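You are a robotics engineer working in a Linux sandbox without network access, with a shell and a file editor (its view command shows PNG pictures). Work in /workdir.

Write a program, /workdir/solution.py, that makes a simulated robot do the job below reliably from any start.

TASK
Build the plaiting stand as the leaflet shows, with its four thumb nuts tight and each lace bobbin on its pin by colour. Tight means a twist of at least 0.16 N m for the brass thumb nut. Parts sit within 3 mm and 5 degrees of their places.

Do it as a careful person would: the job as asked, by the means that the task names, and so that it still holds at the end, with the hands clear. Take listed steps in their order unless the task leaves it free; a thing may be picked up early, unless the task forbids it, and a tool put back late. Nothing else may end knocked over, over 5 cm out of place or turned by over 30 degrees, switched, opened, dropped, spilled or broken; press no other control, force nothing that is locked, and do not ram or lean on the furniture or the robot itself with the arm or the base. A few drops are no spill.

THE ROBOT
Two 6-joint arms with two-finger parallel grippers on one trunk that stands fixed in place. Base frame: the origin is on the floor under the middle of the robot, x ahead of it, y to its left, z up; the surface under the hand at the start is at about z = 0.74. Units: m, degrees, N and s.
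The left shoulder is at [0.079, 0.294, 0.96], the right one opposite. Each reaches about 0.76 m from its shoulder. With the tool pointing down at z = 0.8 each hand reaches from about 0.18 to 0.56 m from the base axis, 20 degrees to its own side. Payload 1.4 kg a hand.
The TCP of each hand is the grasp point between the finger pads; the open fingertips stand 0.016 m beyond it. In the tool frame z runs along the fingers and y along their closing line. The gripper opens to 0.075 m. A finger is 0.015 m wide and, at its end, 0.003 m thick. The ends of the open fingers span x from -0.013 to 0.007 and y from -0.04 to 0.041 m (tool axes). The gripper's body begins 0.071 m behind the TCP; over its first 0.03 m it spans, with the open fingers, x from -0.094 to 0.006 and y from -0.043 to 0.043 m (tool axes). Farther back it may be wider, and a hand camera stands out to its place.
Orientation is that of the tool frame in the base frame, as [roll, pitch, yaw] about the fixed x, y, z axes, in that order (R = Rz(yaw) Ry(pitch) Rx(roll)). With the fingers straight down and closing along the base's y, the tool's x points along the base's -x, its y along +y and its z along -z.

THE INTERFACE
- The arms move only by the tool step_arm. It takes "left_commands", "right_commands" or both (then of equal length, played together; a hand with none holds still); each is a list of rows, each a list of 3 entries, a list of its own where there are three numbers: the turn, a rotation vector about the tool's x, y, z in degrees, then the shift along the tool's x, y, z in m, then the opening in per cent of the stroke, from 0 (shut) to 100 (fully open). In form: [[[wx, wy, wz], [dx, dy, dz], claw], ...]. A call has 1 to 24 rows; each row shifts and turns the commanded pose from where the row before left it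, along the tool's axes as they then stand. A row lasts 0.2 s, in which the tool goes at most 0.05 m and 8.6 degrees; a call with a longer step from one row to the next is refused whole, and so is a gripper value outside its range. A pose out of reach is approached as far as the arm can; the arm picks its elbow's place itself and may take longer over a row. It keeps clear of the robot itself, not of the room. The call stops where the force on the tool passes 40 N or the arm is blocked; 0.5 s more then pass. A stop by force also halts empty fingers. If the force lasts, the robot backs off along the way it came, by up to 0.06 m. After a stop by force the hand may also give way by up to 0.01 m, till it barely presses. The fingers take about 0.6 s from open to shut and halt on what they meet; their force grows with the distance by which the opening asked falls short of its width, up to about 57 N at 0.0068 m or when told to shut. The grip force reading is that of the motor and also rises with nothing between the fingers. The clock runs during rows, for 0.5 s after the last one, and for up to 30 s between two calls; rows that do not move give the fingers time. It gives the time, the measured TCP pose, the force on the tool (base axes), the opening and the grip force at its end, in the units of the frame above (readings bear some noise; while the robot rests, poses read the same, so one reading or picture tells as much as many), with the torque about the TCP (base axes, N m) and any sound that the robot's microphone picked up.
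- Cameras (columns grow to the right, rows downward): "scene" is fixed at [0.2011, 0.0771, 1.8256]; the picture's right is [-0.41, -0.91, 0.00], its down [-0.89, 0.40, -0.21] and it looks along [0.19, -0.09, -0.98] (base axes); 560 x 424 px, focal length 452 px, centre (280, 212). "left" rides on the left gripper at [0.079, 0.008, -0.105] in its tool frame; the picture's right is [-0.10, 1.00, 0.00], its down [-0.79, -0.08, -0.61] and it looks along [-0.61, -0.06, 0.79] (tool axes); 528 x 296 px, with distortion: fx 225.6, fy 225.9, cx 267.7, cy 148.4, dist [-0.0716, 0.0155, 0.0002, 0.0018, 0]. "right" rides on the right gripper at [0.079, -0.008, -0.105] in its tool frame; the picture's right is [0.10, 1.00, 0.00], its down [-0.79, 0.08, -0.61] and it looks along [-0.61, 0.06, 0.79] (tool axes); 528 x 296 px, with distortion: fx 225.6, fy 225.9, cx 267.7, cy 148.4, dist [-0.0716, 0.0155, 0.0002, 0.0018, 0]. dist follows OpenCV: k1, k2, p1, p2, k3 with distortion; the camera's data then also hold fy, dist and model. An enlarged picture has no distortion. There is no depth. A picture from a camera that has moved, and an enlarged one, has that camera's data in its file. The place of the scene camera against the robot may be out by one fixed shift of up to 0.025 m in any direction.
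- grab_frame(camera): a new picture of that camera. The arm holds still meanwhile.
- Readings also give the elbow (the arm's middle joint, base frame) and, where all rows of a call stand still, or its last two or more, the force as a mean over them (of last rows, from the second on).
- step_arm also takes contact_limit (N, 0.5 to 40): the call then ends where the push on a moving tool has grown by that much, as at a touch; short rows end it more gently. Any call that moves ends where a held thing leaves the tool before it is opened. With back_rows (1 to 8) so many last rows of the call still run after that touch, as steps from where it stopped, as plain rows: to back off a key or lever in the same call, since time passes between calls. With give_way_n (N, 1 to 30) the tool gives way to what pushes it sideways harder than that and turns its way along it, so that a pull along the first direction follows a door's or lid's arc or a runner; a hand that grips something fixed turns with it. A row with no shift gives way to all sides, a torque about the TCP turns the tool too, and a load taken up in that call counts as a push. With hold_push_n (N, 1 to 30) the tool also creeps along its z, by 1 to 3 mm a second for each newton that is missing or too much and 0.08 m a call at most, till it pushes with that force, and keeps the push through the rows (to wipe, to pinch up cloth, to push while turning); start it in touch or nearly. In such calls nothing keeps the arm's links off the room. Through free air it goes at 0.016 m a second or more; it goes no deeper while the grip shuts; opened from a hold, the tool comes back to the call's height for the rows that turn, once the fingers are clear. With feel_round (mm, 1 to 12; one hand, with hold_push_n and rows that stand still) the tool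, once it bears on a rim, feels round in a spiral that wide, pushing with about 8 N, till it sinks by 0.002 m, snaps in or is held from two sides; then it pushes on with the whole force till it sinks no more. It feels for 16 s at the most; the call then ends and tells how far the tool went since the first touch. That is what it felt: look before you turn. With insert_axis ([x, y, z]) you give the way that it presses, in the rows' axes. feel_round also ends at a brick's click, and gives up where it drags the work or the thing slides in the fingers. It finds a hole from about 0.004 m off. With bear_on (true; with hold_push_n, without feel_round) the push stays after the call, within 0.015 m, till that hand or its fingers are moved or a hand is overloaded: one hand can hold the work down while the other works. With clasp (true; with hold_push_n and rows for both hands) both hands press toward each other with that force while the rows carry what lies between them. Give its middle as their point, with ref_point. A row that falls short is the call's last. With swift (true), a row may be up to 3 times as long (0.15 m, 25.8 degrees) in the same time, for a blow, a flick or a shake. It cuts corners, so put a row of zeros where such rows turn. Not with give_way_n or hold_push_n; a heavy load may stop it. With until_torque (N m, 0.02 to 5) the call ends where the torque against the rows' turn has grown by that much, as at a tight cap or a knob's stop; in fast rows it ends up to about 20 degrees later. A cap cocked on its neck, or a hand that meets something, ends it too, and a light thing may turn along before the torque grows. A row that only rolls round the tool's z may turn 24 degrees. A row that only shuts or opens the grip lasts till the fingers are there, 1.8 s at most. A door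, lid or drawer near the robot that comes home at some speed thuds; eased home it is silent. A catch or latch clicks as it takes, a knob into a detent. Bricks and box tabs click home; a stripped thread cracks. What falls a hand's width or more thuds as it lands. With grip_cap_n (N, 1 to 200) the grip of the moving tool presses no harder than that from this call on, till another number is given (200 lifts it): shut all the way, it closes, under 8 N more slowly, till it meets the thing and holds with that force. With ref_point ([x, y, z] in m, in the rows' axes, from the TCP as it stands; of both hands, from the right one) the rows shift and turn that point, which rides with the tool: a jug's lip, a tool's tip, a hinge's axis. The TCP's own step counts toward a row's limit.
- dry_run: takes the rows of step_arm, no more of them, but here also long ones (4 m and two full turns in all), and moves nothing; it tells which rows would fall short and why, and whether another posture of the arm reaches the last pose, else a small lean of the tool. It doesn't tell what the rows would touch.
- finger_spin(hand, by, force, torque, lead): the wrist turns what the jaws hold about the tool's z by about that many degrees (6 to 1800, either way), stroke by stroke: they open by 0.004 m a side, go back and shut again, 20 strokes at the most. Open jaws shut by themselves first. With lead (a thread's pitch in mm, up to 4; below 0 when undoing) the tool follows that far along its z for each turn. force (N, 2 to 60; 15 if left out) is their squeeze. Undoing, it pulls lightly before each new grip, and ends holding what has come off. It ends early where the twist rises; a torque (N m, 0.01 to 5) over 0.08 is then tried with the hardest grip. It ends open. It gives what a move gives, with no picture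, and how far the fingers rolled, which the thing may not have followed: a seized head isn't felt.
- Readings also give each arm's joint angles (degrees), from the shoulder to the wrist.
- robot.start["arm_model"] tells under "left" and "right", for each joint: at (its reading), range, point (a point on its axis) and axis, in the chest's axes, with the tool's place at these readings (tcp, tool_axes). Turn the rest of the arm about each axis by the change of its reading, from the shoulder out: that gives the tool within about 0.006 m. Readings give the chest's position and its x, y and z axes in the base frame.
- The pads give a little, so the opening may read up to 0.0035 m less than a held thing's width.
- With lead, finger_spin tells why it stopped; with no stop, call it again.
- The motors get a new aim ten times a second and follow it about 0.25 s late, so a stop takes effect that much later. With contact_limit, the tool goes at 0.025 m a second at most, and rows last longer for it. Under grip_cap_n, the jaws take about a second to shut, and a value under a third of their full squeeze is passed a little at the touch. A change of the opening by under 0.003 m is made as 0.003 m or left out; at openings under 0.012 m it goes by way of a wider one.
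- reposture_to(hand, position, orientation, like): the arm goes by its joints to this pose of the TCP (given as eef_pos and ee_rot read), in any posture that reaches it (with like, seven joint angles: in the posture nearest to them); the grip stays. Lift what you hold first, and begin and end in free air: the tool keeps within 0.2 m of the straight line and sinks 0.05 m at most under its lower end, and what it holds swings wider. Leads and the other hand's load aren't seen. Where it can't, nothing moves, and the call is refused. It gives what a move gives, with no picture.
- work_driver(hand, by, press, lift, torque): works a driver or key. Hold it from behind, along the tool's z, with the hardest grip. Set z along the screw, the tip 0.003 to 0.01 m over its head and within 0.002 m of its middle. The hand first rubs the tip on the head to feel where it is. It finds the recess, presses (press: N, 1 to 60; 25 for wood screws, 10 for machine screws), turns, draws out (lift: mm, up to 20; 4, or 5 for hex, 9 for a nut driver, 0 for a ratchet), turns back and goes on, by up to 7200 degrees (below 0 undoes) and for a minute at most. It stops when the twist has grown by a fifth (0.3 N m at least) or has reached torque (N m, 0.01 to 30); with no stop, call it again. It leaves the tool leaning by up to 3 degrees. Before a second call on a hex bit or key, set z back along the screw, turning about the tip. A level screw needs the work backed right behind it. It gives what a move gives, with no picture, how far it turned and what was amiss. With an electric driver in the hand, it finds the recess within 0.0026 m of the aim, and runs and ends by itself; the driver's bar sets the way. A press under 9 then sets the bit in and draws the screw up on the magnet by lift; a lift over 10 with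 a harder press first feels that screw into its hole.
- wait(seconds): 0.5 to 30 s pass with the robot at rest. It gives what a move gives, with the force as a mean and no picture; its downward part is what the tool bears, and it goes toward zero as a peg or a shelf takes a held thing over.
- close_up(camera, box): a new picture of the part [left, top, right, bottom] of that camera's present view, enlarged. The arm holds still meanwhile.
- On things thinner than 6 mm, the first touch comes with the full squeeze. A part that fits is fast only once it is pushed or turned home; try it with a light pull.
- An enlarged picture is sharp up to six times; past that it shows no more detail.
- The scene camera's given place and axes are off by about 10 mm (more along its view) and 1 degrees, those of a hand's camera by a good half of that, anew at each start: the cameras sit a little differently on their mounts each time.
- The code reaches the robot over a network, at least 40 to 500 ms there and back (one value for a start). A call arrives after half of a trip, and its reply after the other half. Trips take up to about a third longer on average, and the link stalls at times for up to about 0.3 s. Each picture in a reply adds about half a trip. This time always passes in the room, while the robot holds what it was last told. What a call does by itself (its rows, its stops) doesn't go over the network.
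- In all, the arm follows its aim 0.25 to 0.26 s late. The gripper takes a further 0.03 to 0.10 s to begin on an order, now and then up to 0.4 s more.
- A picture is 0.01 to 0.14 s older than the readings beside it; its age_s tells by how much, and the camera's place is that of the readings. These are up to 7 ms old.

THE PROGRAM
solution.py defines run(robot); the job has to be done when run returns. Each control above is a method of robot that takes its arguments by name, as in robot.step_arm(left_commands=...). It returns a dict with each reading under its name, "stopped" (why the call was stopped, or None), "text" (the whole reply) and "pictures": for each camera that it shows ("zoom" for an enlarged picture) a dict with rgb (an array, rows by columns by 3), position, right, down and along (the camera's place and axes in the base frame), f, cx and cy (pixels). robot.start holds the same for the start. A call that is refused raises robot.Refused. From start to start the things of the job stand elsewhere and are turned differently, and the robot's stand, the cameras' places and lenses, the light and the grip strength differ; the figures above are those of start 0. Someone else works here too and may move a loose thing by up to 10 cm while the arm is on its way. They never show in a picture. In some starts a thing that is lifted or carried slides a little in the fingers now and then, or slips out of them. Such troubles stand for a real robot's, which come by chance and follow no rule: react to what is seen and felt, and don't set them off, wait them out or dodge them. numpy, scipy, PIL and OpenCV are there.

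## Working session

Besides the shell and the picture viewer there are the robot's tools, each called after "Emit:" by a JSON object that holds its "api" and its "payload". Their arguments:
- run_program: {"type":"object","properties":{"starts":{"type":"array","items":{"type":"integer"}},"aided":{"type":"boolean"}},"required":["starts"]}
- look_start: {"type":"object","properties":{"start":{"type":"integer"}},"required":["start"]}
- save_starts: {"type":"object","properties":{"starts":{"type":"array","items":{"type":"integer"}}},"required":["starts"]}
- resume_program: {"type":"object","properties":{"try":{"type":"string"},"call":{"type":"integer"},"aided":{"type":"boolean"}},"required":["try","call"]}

Start 0 reads:
time_s: 0.0
left_eef_pos: [0.3364, 0.2039, 0.9839]
left_ee_rot: [-179.5, 0.0, 179.8]
left_force: [0.0, 0.5, 0.2]
left_moment: [-0.02, -0.03, 0.0]
left_finger_gap: 0.075
left_grip_force: 0.1
left_joint angles: [16.5, 13.6, 0.0, 88.5, 77.8, 89.5, 16.3]
left_elbow: [0.1381, 0.2769, 1.2169]
right_eef_pos: [0.2876, -0.426, 0.9808]
right_ee_rot: [-179.3, 0.0, 179.6]
right_force: [0.5, -0.1, -0.3]
right_moment: [-0.02, 0.01, -0.02]
right_finger_gap: 0.075
right_grip_force: 0.0
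right_joint angles: [-24.6, 5.7, 0.0, 98.4, 75.6, 90.7, -24.2]
right_elbow: [0.1019, -0.3189, 1.2229]
chest position: [0.0, -0.0002, 0.96]
chest axes: [[1.0, 0.0004, 0.0], [-0.0004, 1.0, 0.0], [0.0, 0.0, 1.0]]
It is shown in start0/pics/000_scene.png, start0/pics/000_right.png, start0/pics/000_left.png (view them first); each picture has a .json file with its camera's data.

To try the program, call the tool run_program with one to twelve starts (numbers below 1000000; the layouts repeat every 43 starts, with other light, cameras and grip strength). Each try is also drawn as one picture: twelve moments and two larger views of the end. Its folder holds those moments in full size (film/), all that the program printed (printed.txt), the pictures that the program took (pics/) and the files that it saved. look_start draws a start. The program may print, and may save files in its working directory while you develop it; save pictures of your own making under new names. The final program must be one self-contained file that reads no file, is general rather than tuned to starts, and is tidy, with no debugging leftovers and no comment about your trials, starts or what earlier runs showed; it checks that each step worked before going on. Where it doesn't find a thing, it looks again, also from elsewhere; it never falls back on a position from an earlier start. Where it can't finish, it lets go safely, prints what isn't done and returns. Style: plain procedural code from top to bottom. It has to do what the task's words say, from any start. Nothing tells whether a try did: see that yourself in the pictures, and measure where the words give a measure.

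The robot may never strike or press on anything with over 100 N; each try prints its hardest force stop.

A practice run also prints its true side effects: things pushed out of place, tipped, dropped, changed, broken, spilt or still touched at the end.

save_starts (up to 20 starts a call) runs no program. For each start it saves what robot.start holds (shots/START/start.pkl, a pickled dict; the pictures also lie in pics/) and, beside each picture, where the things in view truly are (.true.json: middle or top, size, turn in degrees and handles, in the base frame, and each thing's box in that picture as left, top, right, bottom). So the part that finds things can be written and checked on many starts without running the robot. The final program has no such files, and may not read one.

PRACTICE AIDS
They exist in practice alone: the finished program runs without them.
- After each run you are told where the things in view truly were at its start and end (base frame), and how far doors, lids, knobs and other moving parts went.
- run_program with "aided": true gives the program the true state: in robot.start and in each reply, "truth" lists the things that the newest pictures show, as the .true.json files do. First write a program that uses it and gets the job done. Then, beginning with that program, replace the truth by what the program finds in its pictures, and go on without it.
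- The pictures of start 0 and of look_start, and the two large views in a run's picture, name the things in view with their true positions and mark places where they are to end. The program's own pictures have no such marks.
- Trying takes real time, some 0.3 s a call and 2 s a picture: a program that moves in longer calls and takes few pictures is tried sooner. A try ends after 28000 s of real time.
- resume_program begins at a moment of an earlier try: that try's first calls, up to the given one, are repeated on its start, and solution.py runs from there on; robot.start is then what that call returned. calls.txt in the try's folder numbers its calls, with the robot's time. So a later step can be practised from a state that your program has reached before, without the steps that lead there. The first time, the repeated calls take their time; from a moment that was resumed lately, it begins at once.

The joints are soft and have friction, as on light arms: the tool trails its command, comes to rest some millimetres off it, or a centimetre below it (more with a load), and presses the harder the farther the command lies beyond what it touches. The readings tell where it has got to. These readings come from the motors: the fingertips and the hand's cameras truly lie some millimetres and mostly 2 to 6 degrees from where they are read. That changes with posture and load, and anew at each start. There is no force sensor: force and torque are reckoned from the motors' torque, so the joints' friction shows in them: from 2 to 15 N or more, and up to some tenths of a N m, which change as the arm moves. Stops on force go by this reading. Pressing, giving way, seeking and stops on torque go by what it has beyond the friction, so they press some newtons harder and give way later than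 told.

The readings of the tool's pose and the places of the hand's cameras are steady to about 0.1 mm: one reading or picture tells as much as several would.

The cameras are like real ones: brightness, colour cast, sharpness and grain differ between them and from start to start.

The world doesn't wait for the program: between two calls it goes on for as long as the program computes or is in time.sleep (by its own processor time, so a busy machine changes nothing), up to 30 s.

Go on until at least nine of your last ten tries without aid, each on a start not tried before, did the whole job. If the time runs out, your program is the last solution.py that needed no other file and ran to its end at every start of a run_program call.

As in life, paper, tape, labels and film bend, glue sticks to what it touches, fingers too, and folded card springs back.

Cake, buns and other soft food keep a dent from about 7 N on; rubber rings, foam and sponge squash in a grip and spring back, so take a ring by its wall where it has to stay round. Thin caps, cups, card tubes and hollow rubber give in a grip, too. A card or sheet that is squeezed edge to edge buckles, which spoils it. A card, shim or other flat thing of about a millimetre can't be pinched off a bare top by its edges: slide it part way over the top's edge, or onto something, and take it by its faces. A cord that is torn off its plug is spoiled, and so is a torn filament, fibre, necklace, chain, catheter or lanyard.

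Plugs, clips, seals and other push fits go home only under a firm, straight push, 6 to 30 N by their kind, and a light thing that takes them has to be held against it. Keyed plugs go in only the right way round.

```bash
cd /workdir; ls -laR . | head -60; cat start0/pics/*.json; nproc; free -g; python3 -V
```

```text
.:
total 16
drwxr-xr-x  4 agent agent 4096 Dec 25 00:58 .
drwxr-xr-x 22 root  root  4096 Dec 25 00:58 ..
drwxr-xr-x  2 agent agent 4096 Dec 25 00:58 pics
drwxr-xr-x  3 agent agent 4096 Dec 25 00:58 start0

./pics:
total 8
drwxr-xr-x 2 agent agent 4096 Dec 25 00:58 .
drwxr-xr-x 4 agent agent 4096 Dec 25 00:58 ..

./start0:
total 12
drwxr-xr-x 3 agent agent 4096 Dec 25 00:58 .
drwxr-xr-x 4 agent agent 4096 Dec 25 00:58 ..
drwxr-xr-x 2 agent agent 4096 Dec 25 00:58 pics

./start0/pics:
total 820
drwxr-xr-x 2 agent agent   4096 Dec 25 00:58 .
drwxr-xr-x 3 agent agent   4096 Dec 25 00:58 ..
-rw-r--r-- 1 agent agent    275 Jan  1  1970 000_left.json
-rw-r--r-- 1 agent agent 232682 Jan  1  1970 000_left.png
-rw-r--r-- 1 agent agent    277 Jan  1  1970 000_right.json
-rw-r--r-- 1 agent agent 244200 Jan  1  1970 000_right.png
-rw-r--r-- 1 agent agent    198 Jan  1  1970 000_scene.json
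-rw-r--r-- 1 agent agent 336183 Jan  1  1970 000_scene.png
{"position": [0.2592, 0.2132, 1.0888], "right": [0.1007, 0.9948, -0.01], "down": [0.7867, -0.0736, 0.613], "along": [0.6091, -0.0696, -0.7901], "f": 225.6, "cx": 267.7, "cy": 148.4, "fy": 225.9, "dist": [-0.0716, 0.0155, 0.0002, 0.0018, 0], "model": "radial", "age_s": 0.127}{"position": [0.209, -0.4317, 1.0865], "right": [-0.0899, 0.9958, -0.0138], "down": [0.7876, 0.0795, 0.6111], "along": [0.6097, 0.0441, -0.7915], "f": 225.6, "cx": 267.7, "cy": 148.4, "fy": 225.9, "dist": [-0.0716, 0.0155, 0.0002, 0.0018, 0], "model": "radial", "age_s": 0.129}{"position": [0.2011, 0.0771, 1.8256], "right": [-0.4102, -0.912, 0.0], "down": [-0.8912, 0.4009, -0.2125], "along": [0.1938, -0.0872, -0.9772], "f": 451.7, "cx": 280.0, "cy": 212.0, "age_s": 0.137}2
               total        used        free      shared  buff/cache   available
Mem:               3           0           3           0           0           3
Swap:              0           0           0
Python 3.13.15
```

View /workdir/start0/pics/000_scene.png

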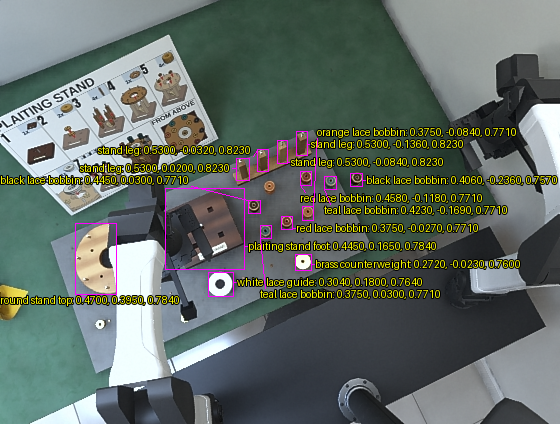

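View /workdir/start0/pics/000_right.png

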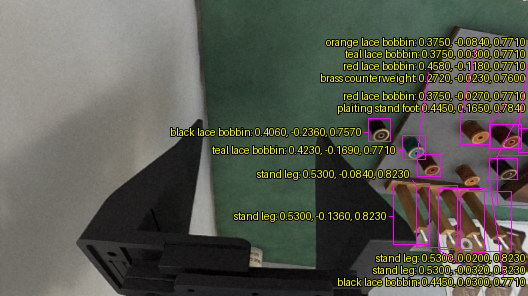

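View /workdir/start0/pics/000_left.png

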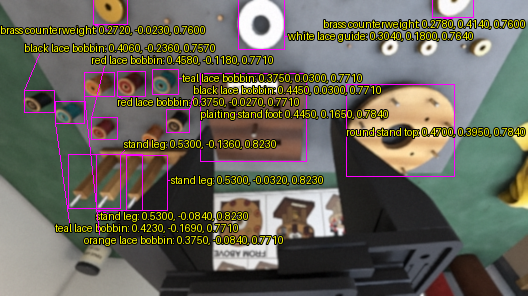

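Emit:
{"api": "save_starts", "payload": {"starts": [0,1,2,3,4,5,6,7,8,9,10,11,12,13,14,15,16,17,18,19]}}

```text
shots/0: start.pkl, pics/000_scene.true.json, pics/000_right.true.json, pics/000_left.true.json
shots/1: start.pkl, pics/000_scene.true.json, pics/000_right.true.json, pics/000_left.true.json
shots/2: start.pkl, pics/000_scene.true.json, pics/000_right.true.json, pics/000_left.true.json
shots/3: start.pkl, pics/000_scene.true.json, pics/000_right.true.json, pics/000_left.true.json
shots/4: start.pkl, pics/000_scene.true.json, pics/000_right.true.json, pics/000_left.true.json
shots/5: start.pkl, pics/000_scene.true.json, pics/000_right.true.json, pics/000_left.true.json
shots/6: start.pkl, pics/000_scene.true.json, pics/000_right.true.json, pics/000_left.true.json
shots/7: start.pkl, pics/000_scene.true.json, pics/000_right.true.json, pics/000_left.true.json
shots/8: start.pkl, pics/000_scene.true.json, pics/000_right.true.json, pics/000_left.true.json
shots/9: start.pkl, pics/000_scene.true.json, pics/000_right.true.json, pics/000_left.true.json
shots/10: start.pkl, pics/000_scene.true.json, pics/000_right.true.json, pics/000_left.true.json
shots/11: start.pkl, pics/000_scene.true.json, pics/000_right.true.json, pics/000_left.true.json
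shots/12: start.pkl, pics/000_scene.true.json, pics/000_right.true.json, pics/000_left.true.json
shots/13: start.pkl, pics/000_scene.true.json, pics/000_right.true.json, pics/000_left.true.json
shots/14: start.pkl, pics/000_scene.true.json, pics/000_right.true.json, pics/000_left.true.json
shots/15: start.pkl, pics/000_scene.true.json, pics/000_right.true.json, pics/000_left.true.json
shots/16: start.pkl, pics/000_scene.true.json, pics/000_right.true.json, pics/000_left.true.json
shots/17: start.pkl, pics/000_scene.true.json, pics/000_right.true.json, pics/000_left.true.json
shots/18: start.pkl, pics/000_scene.true.json, pics/000_right.true.json, pics/000_left.true.json
shots/19: start.pkl, pics/000_scene.true.json, pics/000_right.true.json, pics/000_left.true.json
```

Emit:
{"api": "look_start", "payload": {"start": 1}}

```text
time_s: 0.0
left_eef_pos: [0.3282, 0.2196, 0.9853]
left_ee_rot: [-179.2, 0.6, -180.0]
left_force: [-0.2, -0.5, 0.4]
left_moment: [-0.01, -0.02, 0.03]
left_finger_gap: 0.075
left_grip_force: 0.0
left_joint angles: [14.1, 10.3, 0.0, 92.1, 76.8, 89.4, 14.1]
left_elbow: [0.1251, 0.2841, 1.2201]
right_eef_pos: [0.2772, -0.4426, 1.0208]
right_ee_rot: [-179.7, 0.2, 179.9]
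right_force: [0.4, -0.6, 0.1]
right_moment: [0.02, 0.01, 0.01]
right_finger_gap: 0.075
right_grip_force: 0.2
right_joint angles: [-28.6, 5.9, 0.0, 89.0, 84.8, 90.2, -28.4]
right_elbow: [0.1011, -0.3231, 1.223]
chest position: [-0.0, -0.0002, 0.9602]
chest axes: [[1.0, 0.0, 0.0], [0.0, 1.0, 0.0], [0.0, 0.0, 1.0]]
pictures: runs/002_start1/pics/000_scene.png, runs/002_start1/pics/000_right.png, runs/002_start1/pics/000_left.png
```

```bash
cd /workdir; ls shots/0 shots/0/pics; cat shots/0/pics/000_scene.true.json; echo; cat shots/0/pics/000_left.true.json; echo; python3 -c "
import pickle
s=pickle.load(open('shots/0/start.pkl','rb'))
for k,v in s.items():
    if k=='pictures':
        for c,p in v.items(): print(c,{a:(b if a!='rgb' else b.shape) for a,b in p.items()})
    else: print(k,v)
"; pip list 2>/dev/null
```

```text
shots/0:
pics
start.pkl

shots/0/pics:
000_left.json
000_left.png
000_left.true.json
000_right.json
000_right.png
000_right.true.json
000_scene.json
000_scene.png
000_scene.true.json
{"time_s": 0.0, "things": [{"name": "plaiting stand foot", "centre": [0.445, 0.165, 0.784], "size": [0.15, 0.15, 0.061], "yaw": -90.0, "tilt": 0, "foot_top_z": [0.754, 0.815], "box": [165, 188, 244, 269]}, {"name": "brass counterweight", "centre": [0.278, 0.414, 0.76], "size": [0.038, 0.038, 0.012], "yaw": 176.0, "tilt": 0, "foot_top_z": [0.754, 0.766]}, {"name": "brass counterweight", "centre": [0.272, -0.023, 0.76], "size": [0.038, 0.038, 0.012], "yaw": 21.0, "tilt": 0, "foot_top_z": [0.754, 0.766], "box": [295, 254, 311, 270]}, {"name": "stand leg", "centre": [0.53, 0.02, 0.823], "size": [0.018, 0.018, 0.137], "yaw": -90.0, "tilt": 0, "foot_top_z": [0.755, 0.892], "box": [236, 158, 249, 180]}, {"name": "stand leg", "centre": [0.53, -0.032, 0.823], "size": [0.018, 0.018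, 0.137], "yaw": -90.0, "tilt": 0, "foot_top_z": [0.755, 0.892], "box": [257, 149, 268, 171]}, {"name": "stand leg", "centre": [0.53, -0.084, 0.823], "size": [0.018, 0.018, 0.137], "yaw": -90.0, "tilt": 0, "foot_top_z": [0.755, 0.892], "box": [277, 140, 287, 163]}, {"name": "stand leg", "centre": [0.53, -0.136, 0.823], "size": [0.018, 0.018, 0.137], "yaw": -90.0, "tilt": 0, "foot_top_z": [0.755, 0.892], "box": [296, 131, 307, 155]}, {"name": "round stand top", "centre": [0.47, 0.395, 0.784], "size": [0.17, 0.17, 0.032], "yaw": -90.0, "tilt": 0, "foot_top_z": [0.768, 0.8], "box": [75, 223, 116, 294]}, {"name": "white lace guide", "centre": [0.304, 0.18, 0.764], "size": [0.058, 0.058, 0.021], "yaw": -90.0, "tilt": 0, "foot_top_z": [0.754, 0.775], "box": [208, 272, 233, 296]}, {"name": "red lace bobbin", "centre": [0.375, -0.027, 0.771], "size": [0.026, 0.025, 0.034], "yaw": -90.0, "tilt": 0, "foot_top_z": [0.754, 0.788], "box": [281, 216, 292, 229]}, {"name": "red lace bobbin", "centre": [0.458, -0.118, 0.771], "size": [0.026, 0.025, 0.034], "yaw": 31.0, "tilt": 0, "foot_top_z": [0.754, 0.788], "box": [300, 171, 311, 185]}, {"name": "black lace bobbin", "centre": [0.445, 0.03, 0.771], "size": [0.026, 0.025, 0.034], "yaw": -90.0, "tilt": 0, "foot_top_z": [0.754, 0.788], "box": [248, 200, 260, 213]}, {"name": "black lace bobbin", "centre": [0.406, -0.236, 0.757], "size": [0.026, 0.025, 0.034], "yaw": -122.0, "tilt": 0, "foot_top_z": [0.74, 0.774], "box": [350, 173, 362, 186]}, {"name": "teal lace bobbin", "centre": [0.423, -0.169, 0.771], "size": [0.026, 0.025, 0.034], "yaw": -158.0, "tilt": 0, "foot_top_z": [0.754, 0.788], "box": [324, 176, 336, 189]}, {"name": "teal lace bobbin", "centre": [0.375, 0.03, 0.771], "size": [0.026, 0.025, 0.034], "yaw": -90.0, "tilt": 0, "foot_top_z":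 [0.754, 0.788], "box": [260, 225, 271, 238]}, {"name": "orange lace bobbin", "centre": [0.375, -0.084, 0.771], "size": [0.026, 0.025, 0.034], "yaw": -90.0, "tilt": 0, "foot_top_z": [0.754, 0.788], "box": [302, 206, 313, 220]}]}
{"time_s": 0.0, "things": [{"name": "plaiting stand foot", "centre": [0.445, 0.165, 0.784], "size": [0.15, 0.15, 0.061], "yaw": -90.0, "tilt": 0, "foot_top_z": [0.754, 0.815], "box": [200, 73, 306, 161]}, {"name": "brass counterweight", "centre": [0.278, 0.414, 0.76], "size": [0.038, 0.038, 0.012], "yaw": 176.0, "tilt": 0, "foot_top_z": [0.754, 0.766], "box": [432, -8, 473, 17]}, {"name": "brass counterweight", "centre": [0.272, -0.023, 0.76], "size": [0.038, 0.038, 0.012], "yaw": 21.0, "tilt": 0, "foot_top_z": [0.754, 0.766], "box": [93, -8, 127, 24]}, {"name": "stand leg", "centre": [0.53, 0.02, 0.823], "size": [0.018, 0.018, 0.137], "yaw": -90.0, "tilt": 0, "foot_top_z": [0.755, 0.892]}, {"name": "stand leg", "centre": [0.53, -0.032, 0.823], "size": [0.018, 0.018, 0.137], "yaw": -90.0, "tilt": 0, "foot_top_z": [0.755, 0.892], "box": [126, 155, 167, 210]}, {"name": "stand leg", "centre": [0.53, -0.084, 0.823], "size": [0.018, 0.018, 0.137], "yaw": -90.0, "tilt": 0, "foot_top_z": [0.755, 0.892], "box": [96, 154, 142, 210]}, {"name": "stand leg", "centre": [0.53, -0.136, 0.823], "size": [0.018, 0.018, 0.137], "yaw": -90.0, "tilt": 0, "foot_top_z": [0.755, 0.892], "box": [68, 154, 120, 208]}, {"name": "round stand top", "centre": [0.47, 0.395, 0.784], "size": [0.17, 0.17, 0.032], "yaw": -90.0, "tilt": 0, "foot_top_z": [0.768, 0.8], "box": [346, 84, 454, 176]}, {"name": "white lace guide", "centre": [0.304, 0.18, 0.764], "size": [0.058, 0.058, 0.021], "yaw": -90.0, "tilt": 0, "foot_top_z": [0.754, 0.775], "box": [238, -1, 284, 49]}, {"name": "red lace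 bobbin", "centre": [0.375, -0.027, 0.771], "size": [0.026, 0.025, 0.034], "yaw": -90.0, "tilt": 0, "foot_top_z": [0.754, 0.788], "box": [117, 71, 145, 96]}, {"name": "red lace bobbin", "centre": [0.458, -0.118, 0.771], "size": [0.026, 0.025, 0.034], "yaw": 31.0, "tilt": 0, "foot_top_z": [0.754, 0.788], "box": [91, 117, 117, 139]}, {"name": "black lace bobbin", "centre": [0.445, 0.03, 0.771], "size": [0.026, 0.025, 0.034], "yaw": -90.0, "tilt": 0, "foot_top_z": [0.754, 0.788], "box": [166, 109, 189, 132]}, {"name": "black lace bobbin", "centre": [0.406, -0.236, 0.757], "size": [0.026, 0.025, 0.034], "yaw": -122.0, "tilt": 0, "foot_top_z": [0.74, 0.774], "box": [24, 90, 54, 112]}, {"name": "teal lace bobbin", "centre": [0.423, -0.169, 0.771], "size": [0.026, 0.025, 0.034], "yaw": -158.0, "tilt": 0, "foot_top_z": [0.754, 0.788], "box": [55, 101, 84, 123]}, {"name": "teal lace bobbin", "centre": [0.375, 0.03, 0.771], "size": [0.026, 0.025, 0.034], "yaw": -90.0, "tilt": 0, "foot_top_z": [0.754, 0.788], "box": [152, 69, 178, 94]}, {"name": "orange lace bobbin", "centre": [0.375, -0.084, 0.771], "size": [0.026, 0.025, 0.034], "yaw": -90.0, "tilt": 0, "foot_top_z": [0.754, 0.788], "box": [84, 72, 114, 96]}]}
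stopped None
text time_s: 0.0
left_eef_pos: [0.3364, 0.2039, 0.9839]
left_ee_rot: [-179.5, 0.0, 179.8]
left_force: [0.0, 0.5, 0.2]
left_moment: [-0.02, -0.03, 0.0]
left_finger_gap: 0.075
left_grip_force: 0.1
left_joint angles: [16.5, 13.6, 0.0, 88.5, 77.8, 89.5, 16.3]
left_elbow: [0.1381, 0.2769, 1.2169]
right_eef_pos: [0.2876, -0.426, 0.9808]
right_ee_rot: [-179.3, 0.0, 179.6]
right_force: [0.5, -0.1, -0.3]
right_moment: [-0.02, 0.01, -0.02]
right_finger_gap: 0.075
right_grip_force: 0.0
right_joint angles: [-24.6, 5.7, 0.0, 98.4, 75.6, 90.7, -24.2]
right_elbow: [0.1019, -0.3189, 1.2229]
chest position: [0.0, -0.0002, 0.96]
chest axes: [[1.0, 0.0004, 0.0], [-0.0004, 1.0, 0.0], [0.0, 0.0, 1.0]]
time_s 0.0
left_eef_pos [0.3364, 0.2039, 0.9839]
left_ee_rot [-179.5, 0.0, 179.8]
left_force [0.0, 0.5, 0.2]
left_moment [-0.02, -0.03, 0.0]
left_finger_gap 0.075
left_grip_force 0.1
left_joint angles [16.5, 13.6, 0.0, 88.5, 77.8, 89.5, 16.3]
left_elbow [0.1381, 0.2769, 1.2169]
right_eef_pos [0.2876, -0.426, 0.9808]
right_ee_rot [-179.3, 0.0, 179.6]
right_force [0.5, -0.1, -0.3]
right_moment [-0.02, 0.01, -0.02]
right_finger_gap 0.075
right_grip_force 0.0
right_joint angles [-24.6, 5.7, 0.0, 98.4, 75.6, 90.7, -24.2]
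right_elbow [0.1019, -0.3189, 1.2229]
chest position [0.0, -0.0002, 0.96]
chest axes [[1.0, 0.0004, 0.0], [-0.0004, 1.0, 0.0], [0.0, 0.0, 1.0]]
scene {'position': array([0.2011, 0.0771, 1.8256]), 'right': array([-0.4102, -0.912 ,  0.    ]), 'down': array([-0.8912,  0.4009, -0.2125]), 'along': array([ 0.1938, -0.0872, -0.9772]), 'f': 451.7, 'cx': 280.0, 'cy': 212.0, 'age_s': 0.137, 'rgb': (424, 560, 3)}
right {'position': array([ 0.209 , -0.4317,  1.0865]), 'right': array([-0.0899,  0.9958, -0.0138]), 'down': array([0.7876, 0.0795, 0.6111]), 'along': array([ 0.6097,  0.0441, -0.7915]), 'f': 225.6, 'cx': 267.7, 'cy': 148.4, 'fy': 225.9, 'dist': array([-0.0716,  0.0155,  0.0002,  0.0018,  0.    ]), 'model': 'radial', 'age_s': 0.129, 'rgb': (296, 528, 3)}
left {'position': array([0.2592, 0.2132, 1.0888]), 'right': array([ 0.1007,  0.9948, -0.01  ]), 'down': array([ 0.7867, -0.0736,  0.613 ]), 'along': array([ 0.6091, -0.0696, -0.7901]), 'f': 225.6, 'cx': 267.7, 'cy': 148.4, 'fy': 225.9, 'dist': array([-0.0716,  0.0155,  0.0002,  0.0018,  0.    ]), 'model': 'radial', 'age_s': 0.127, 'rgb': (296, 528, 3)}
arm_model {'left': {'at': [16.49, 13.57, 0.0, 88.47, 77.84, 89.48, 16.31], 'range': [[-148.0, 173.0], [-88.0, 118.0], [0.0, 0.0], [2.0, 175.0], [-88.0, 88.0], [2.0, 178.0], [-118.0, 118.0]], 'point': [[0.06, 0.3, -0.0409], [0.0792, 0.2943, 0.0], [0.0792, 0.2943, 0.0], [0.1386, 0.2767, 0.2566], [0.3803, 0.2051, 0.2642], [0.4184, 0.1939, 0.1903], [0.3805, 0.2048, 0.1549]], 'axis': [[0.0, 0.0, -1.0], [0.2839, 0.9589, 0.0], [0.0, 0.0, 0.0], [0.2839, 0.9589, 0.0], [0.2839, 0.9589, 0.0], [0.9589, -0.2839, 0.002], [0.0007, 0.0093, 1.0]], 'slides': [False, False, False, False, False, False, False], 'tcp': [0.3364, 0.2037, 0.0239], 'tool_axes': [[-1.0, 0.0031, 0.0007], [0.0031, 1.0, -0.0093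], [-0.0007, -0.0093, -1.0]]}, 'right': {'at': [-24.59, 5.71, 0.0, 98.42, 75.59, 90.69, -24.16], 'range': [[-148.0, 173.0], [-88.0, 118.0], [0.0, 0.0], [2.0, 175.0], [-88.0, 88.0], [2.0, 178.0], [-118.0, 118.0]], 'point': [[0.06, -0.3, -0.0409], [0.0782, -0.3083, 0.0], [0.0782, -0.3083, 0.0], [0.1021, -0.3192, 0.2627], [0.3314, -0.4242, 0.2611], [0.3677, -0.4408, 0.1873], [0.3318, -0.4248, 0.1518]], 'axis': [[0.0, 0.0, 1.0], [0.4161, 0.9093, 0.0], [0.0, 0.0, 0.0], [0.4161, 0.9093, 0.0], [0.4161, 0.9093, 0.0], [-0.9093, 0.416, -0.0051], [-0.0004, -0.0131, -0.9999]], 'slides': [False, False, False, False, False, False, False], 'tcp': [0.2877, -0.4262, 0.0208], 'tool_axes': [[-1.0, 0.0074, 0.0003], [0.0074, 0.9999, -0.0131], [-0.0004, -0.0131, -0.9999]]}}
```

View /workdir/runs/002_start1/pics/000_scene.png

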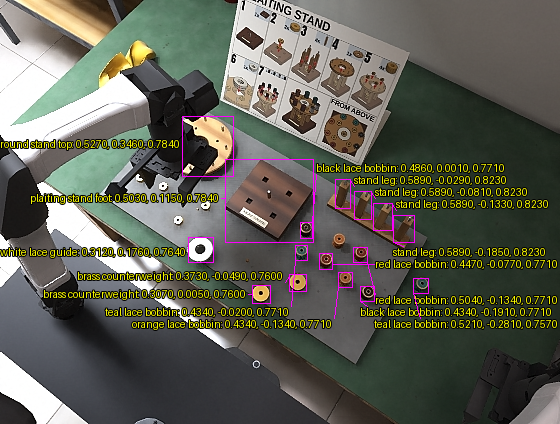

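```bash
cd /workdir; cat > solution.py <<'EOF'
import numpy as np
def run(robot):
    for box in ([215,0,415,165],[225,0,325,75],[310,15,410,90],[220,45,320,120],[300,85,400,160],[215,150,325,240],[160,100,260,180],[320,170,430,255],[130,170,230,270],[245,215,385,320]):
        r = robot.close_up(camera="scene", box=box)
        print(r["text"])
        print({k:(v if k!='rgb' else v.shape) for k,v in r["pictures"]["zoom"].items()})
EOF
python3 - <<'EOF'
from PIL import Image
ims=[Image.open(f'/workdir/shots/{i}/pics/000_scene.png') for i in range(20)]
for k in range(2):
    W=Image.new('RGB',(560*3,424*3))
    for j in range(9):
        W.paste(ims[k*9+j],((j%3)*560,(j//3)*424))
    W.save(f'/tmp/m{k}.png')
EOF
```

```text
(no output)
```

Emit:
{"api": "run_program", "payload": {"starts": [1], "aided": true}}

```text
start 1: the program ran to its end; ended at 1 s after 10 calls; force stops 0; side effects: none; picture: runs/003_start1/film.png
truly, at the start (base frame, m): plaiting stand foot middle [0.503, 0.115, 0.784], turned -90.0 degrees; brass counterweight middle [0.373, -0.049, 0.76], turned -76.0 degrees; brass counterweight middle [0.307, 0.005, 0.76], turned -170.0 degrees; stand leg middle [0.589, -0.029, 0.823], turned -90.0 degrees; stand leg middle [0.589, -0.081, 0.823], turned -90.0 degrees; stand leg middle [0.589, -0.133, 0.823], turned -90.0 degrees; stand leg middle [0.589, -0.185, 0.823], turned -90.0 degrees; round stand top middle [0.527, 0.346, 0.784], turned -90.0 degrees; white lace guide middle [0.312, 0.176, 0.764], turned -102.0 degrees; red lace bobbin middle [0.447, -0.077, 0.771], turned -125.0 degrees; red lace bobbin middle [0.504, -0.134, 0.771], turned -90.0 degrees; black lace bobbin middle [0.486, 0.001, 0.771], turned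 -144.0 degrees; black lace bobbin middle [0.434, -0.191, 0.771], turned -90.0 degrees; teal lace bobbin middle [0.521, -0.281, 0.757], turned -168.0 degrees; teal lace bobbin middle [0.434, -0.02, 0.771], turned -90.0 degrees; orange lace bobbin middle [0.434, -0.134, 0.771], turned -90.0 degrees
truly, at the end (base frame, m): plaiting stand foot middle [0.503, 0.115, 0.784], turned -90.0 degrees; brass counterweight middle [0.373, -0.049, 0.76], turned -76.0 degrees; brass counterweight middle [0.307, 0.005, 0.76], turned -170.0 degrees; stand leg middle [0.589, -0.029, 0.823], turned -90.0 degrees; stand leg middle [0.589, -0.081, 0.823], turned -90.0 degrees; stand leg middle [0.589, -0.133, 0.823], turned -90.0 degrees; stand leg middle [0.589, -0.185, 0.823], turned -90.0 degrees; round stand top middle [0.527, 0.346, 0.784], turned -90.0 degrees; white lace guide middle [0.312, 0.176, 0.764], turned -102.0 degrees; red lace bobbin middle [0.447, -0.077, 0.771], turned -125.0 degrees; red lace bobbin middle [0.504, -0.134, 0.771], turned -90.0 degrees; black lace bobbin middle [0.486, 0.001, 0.771], turned -144.0 degrees; black lace bobbin middle [0.434, -0.191, 0.771], turned -90.0 degrees; teal lace bobbin middle [0.521, -0.281, 0.757], turned -168.0 degrees; teal lace bobbin middle [0.434, -0.02, 0.771], turned -90.0 degrees; orange lace bobbin middle [0.434, -0.134, 0.771], turned -90.0 degrees
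'cy': 1187.2, 'age_s': 0.057, 'rgb': (424, 560, 3)}
5.60 times; it has an f, cx and cy of its own
{'position': array([ 0.1363, -0.1684,  1.7539]), 'right': array([ 0.5637, -0.826 ,  0.    ]), 'down': array([-0.7637, -0.5211, -0.3811]), 'along': array([ 0.3148,  0.2148, -0.9245]), 'f': 2602.7, 'cx': -168.0, 'cy': 1105.2, 'age_s': 0.07, 'rgb': (424, 560, 3)}
5.60 times; it has an f, cx and cy of its own
{'position': array([ 0.1363, -0.1684,  1.7539]), 'right': array([ 0.5637, -0.826 ,  0.    ]), 'down': array([-0.7637, -0.5211, -0.3811]), 'along': array([ 0.3148,  0.2148, -0.9245]), 'f': 2602.7, 'cx': 336.0, 'cy': 937.2, 'age_s': 0.084, 'rgb': (424, 560, 3)}
5.60 times; it has an f, cx and cy of its own
{'position': array([ 0.1363, -0.1684,  1.7539]), 'right': array([ 0.5637, -0.826 ,  0.    ]), 'down': array([-0.7637, -0.5211, -0.3811]), 'along': array([ 0.3148,  0.2148, -0.9245]), 'f': 2602.7, 'cx': -112.0, 'cy': 713.2, 'age_s': 0.087, 'rgb': (424, 560, 3)}
4.71 times; it has an f, cx and cy of its own
{'position': array([ 0.1363, -0.1684,  1.7539]), 'right': array([ 0.5637, -0.826 ,  0.    ]), 'down': array([-0.7637, -0.5211, -0.3811]), 'along': array([ 0.3148,  0.2148, -0.9245]), 'f': 2189.6, 'cx': 327.1, 'cy': 292.1, 'age_s': 0.1, 'rgb': (424, 560, 3)}
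5.30 times; it has an f, cx and cy of its own
{'position': array([ 0.1363, -0.1684,  1.7539]), 'right': array([ 0.5637, -0.826 ,  0.    ]), 'down': array([-0.7637, -0.5211, -0.3811]), 'along': array([ 0.3148,  0.2148, -0.9245]), 'f': 2463.2, 'cx': 651.0, 'cy': 593.6, 'age_s': 0.103, 'rgb': (424, 560, 3)}
4.99 times; it has an f, cx and cy of its own
{'position': array([ 0.1363, -0.1684,  1.7539]), 'right': array([ 0.5637, -0.826 ,  0.    ]), 'down': array([-0.7637, -0.5211, -0.3811]), 'along': array([ 0.3148,  0.2148, -0.9245]), 'f': 2318.3, 'cx': -193.9, 'cy': 209.5, 'age_s': 0.117, 'rgb': (424, 560, 3)}
4.24 times; it has an f, cx and cy of its own
{'position': array([ 0.1363, -0.1684,  1.7539]), 'right': array([ 0.5637, -0.826 ,  0.    ]), 'down': array([-0.7637, -0.5211, -0.3811]), 'along': array([ 0.3148,  0.2148, -0.9245]), 'f': 1970.6, 'cx': 704.0, 'cy': 178.1, 'age_s': 0.067, 'rgb': (424, 560, 3)}
4.00 times; it has an f, cx and cy of its own
{'position': array([ 0.1363, -0.1684,  1.7539]), 'right': array([ 0.5637, -0.826 ,  0.    ]), 'down': array([-0.7637, -0.5211, -0.3811]), 'along': array([ 0.3148,  0.2148, -0.9245]), 'f': 1859.1, 'cx': 140.0, 'cy': -10.0, 'age_s': 0.08, 'rgb': (424, 560, 3)}
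```

View /tmp/m0.png

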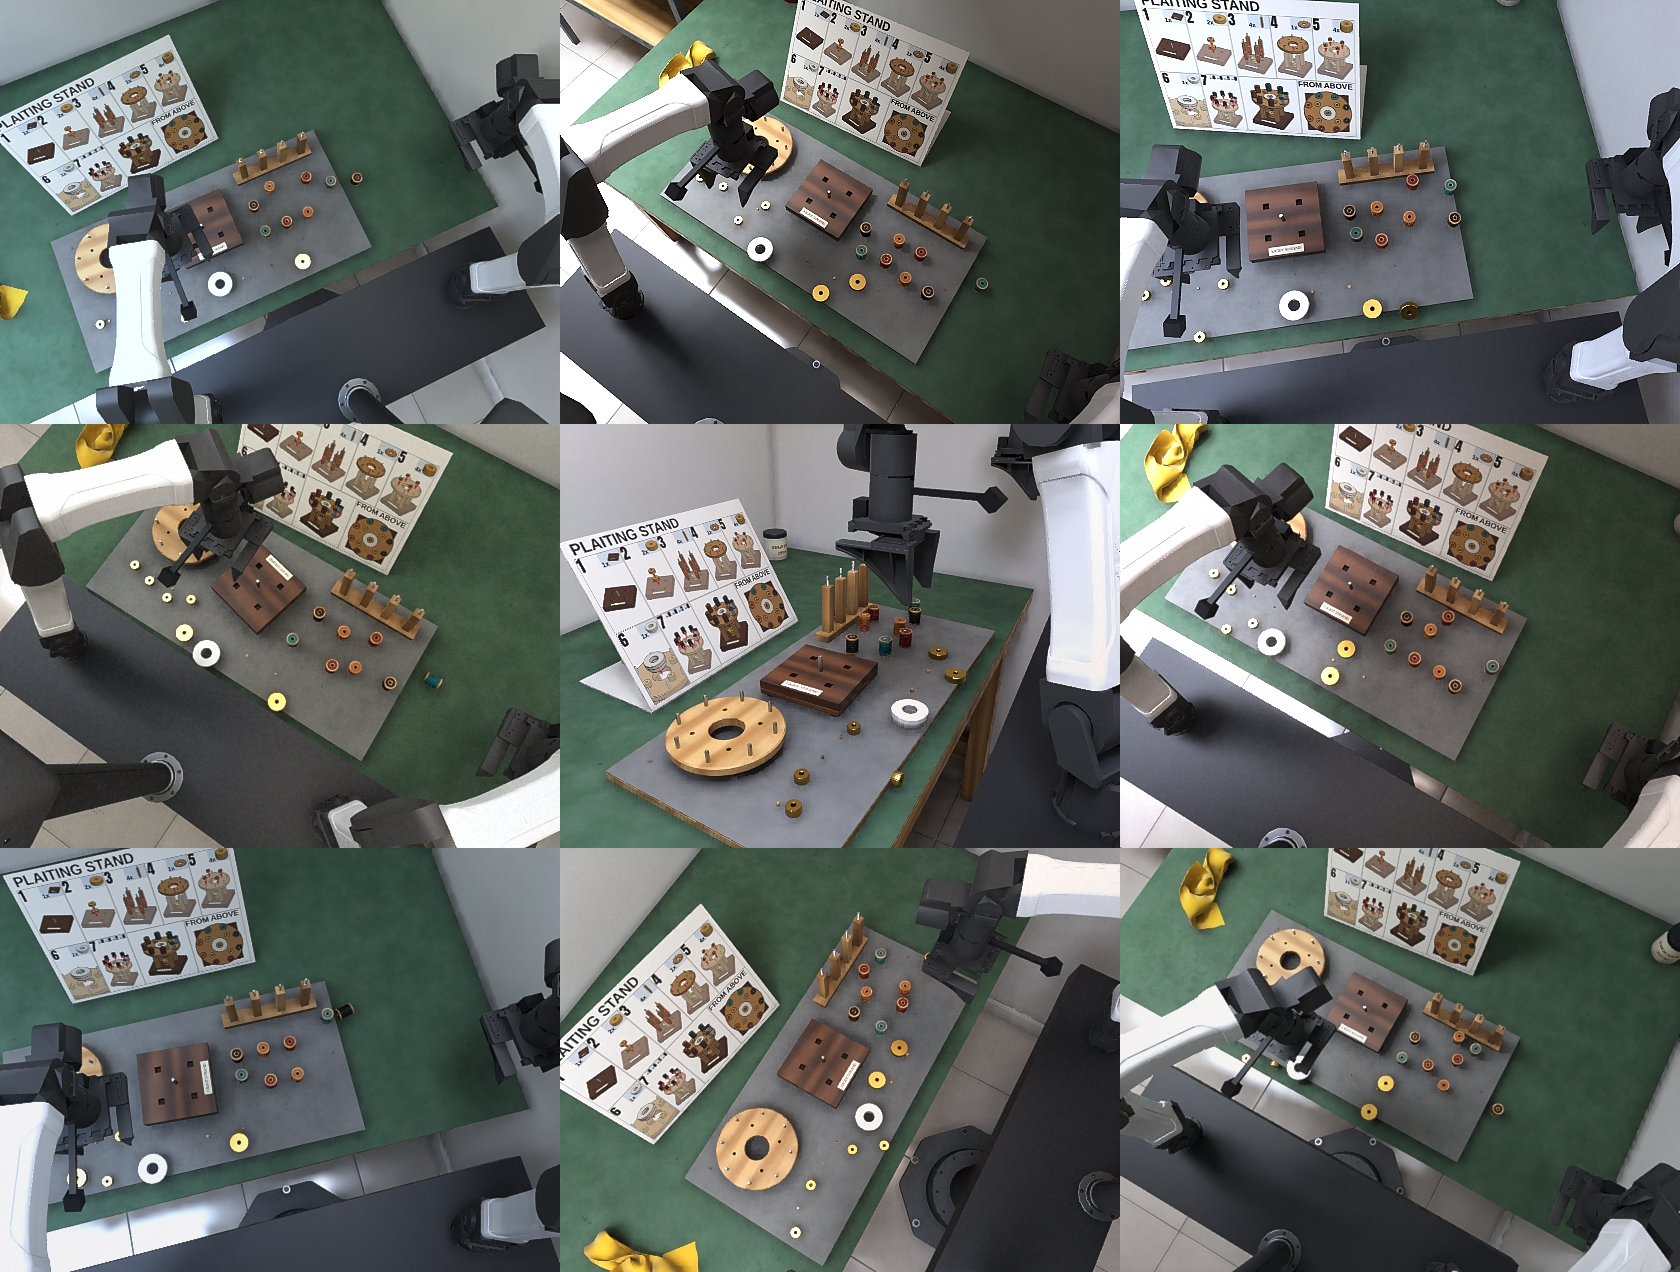

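```bash
cd /workdir; ls runs/003_start1 runs/003_start1/pics; python3 - <<'EOF'
from PIL import Image
import glob
fs=sorted(glob.glob('/workdir/runs/003_start1/pics/*zoom*.png'))
print(fs)
W=Image.new('RGB',(560*3,424*2))
for j in range(5):
    W.paste(Image.open(fs[j]),((j%3)*560,(j//3)*424))
W.save('/tmp/a.png')
W=Image.new('RGB',(560*3,424*2))
for j in range(5):
    W.paste(Image.open(fs[5+j]),((j%3)*560,(j//3)*424))
W.save('/tmp/b.png')
EOF
```

```text
runs/003_start1:
calls.txt
film
film.png
pics
printed.txt
solution.py

runs/003_start1/pics:
000_left.json
000_left.png
000_right.json
000_right.png
000_scene.json
000_scene.png
001_zoom.json
001_zoom.png
002_zoom.json
002_zoom.png
003_zoom.json
003_zoom.png
004_zoom.json
004_zoom.png
005_zoom.json
005_zoom.png
006_zoom.json
006_zoom.png
007_zoom.json
007_zoom.png
008_zoom.json
008_zoom.png
009_zoom.json
009_zoom.png
010_zoom.json
010_zoom.png
['/workdir/runs/003_start1/pics/001_zoom.png', '/workdir/runs/003_start1/pics/002_zoom.png', '/workdir/runs/003_start1/pics/003_zoom.png', '/workdir/runs/003_start1/pics/004_zoom.png', '/workdir/runs/003_start1/pics/005_zoom.png', '/workdir/runs/003_start1/pics/006_zoom.png', '/workdir/runs/003_start1/pics/007_zoom.png', '/workdir/runs/003_start1/pics/008_zoom.png', '/workdir/runs/003_start1/pics/009_zoom.png', '/workdir/runs/003_start1/pics/010_zoom.png']
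```

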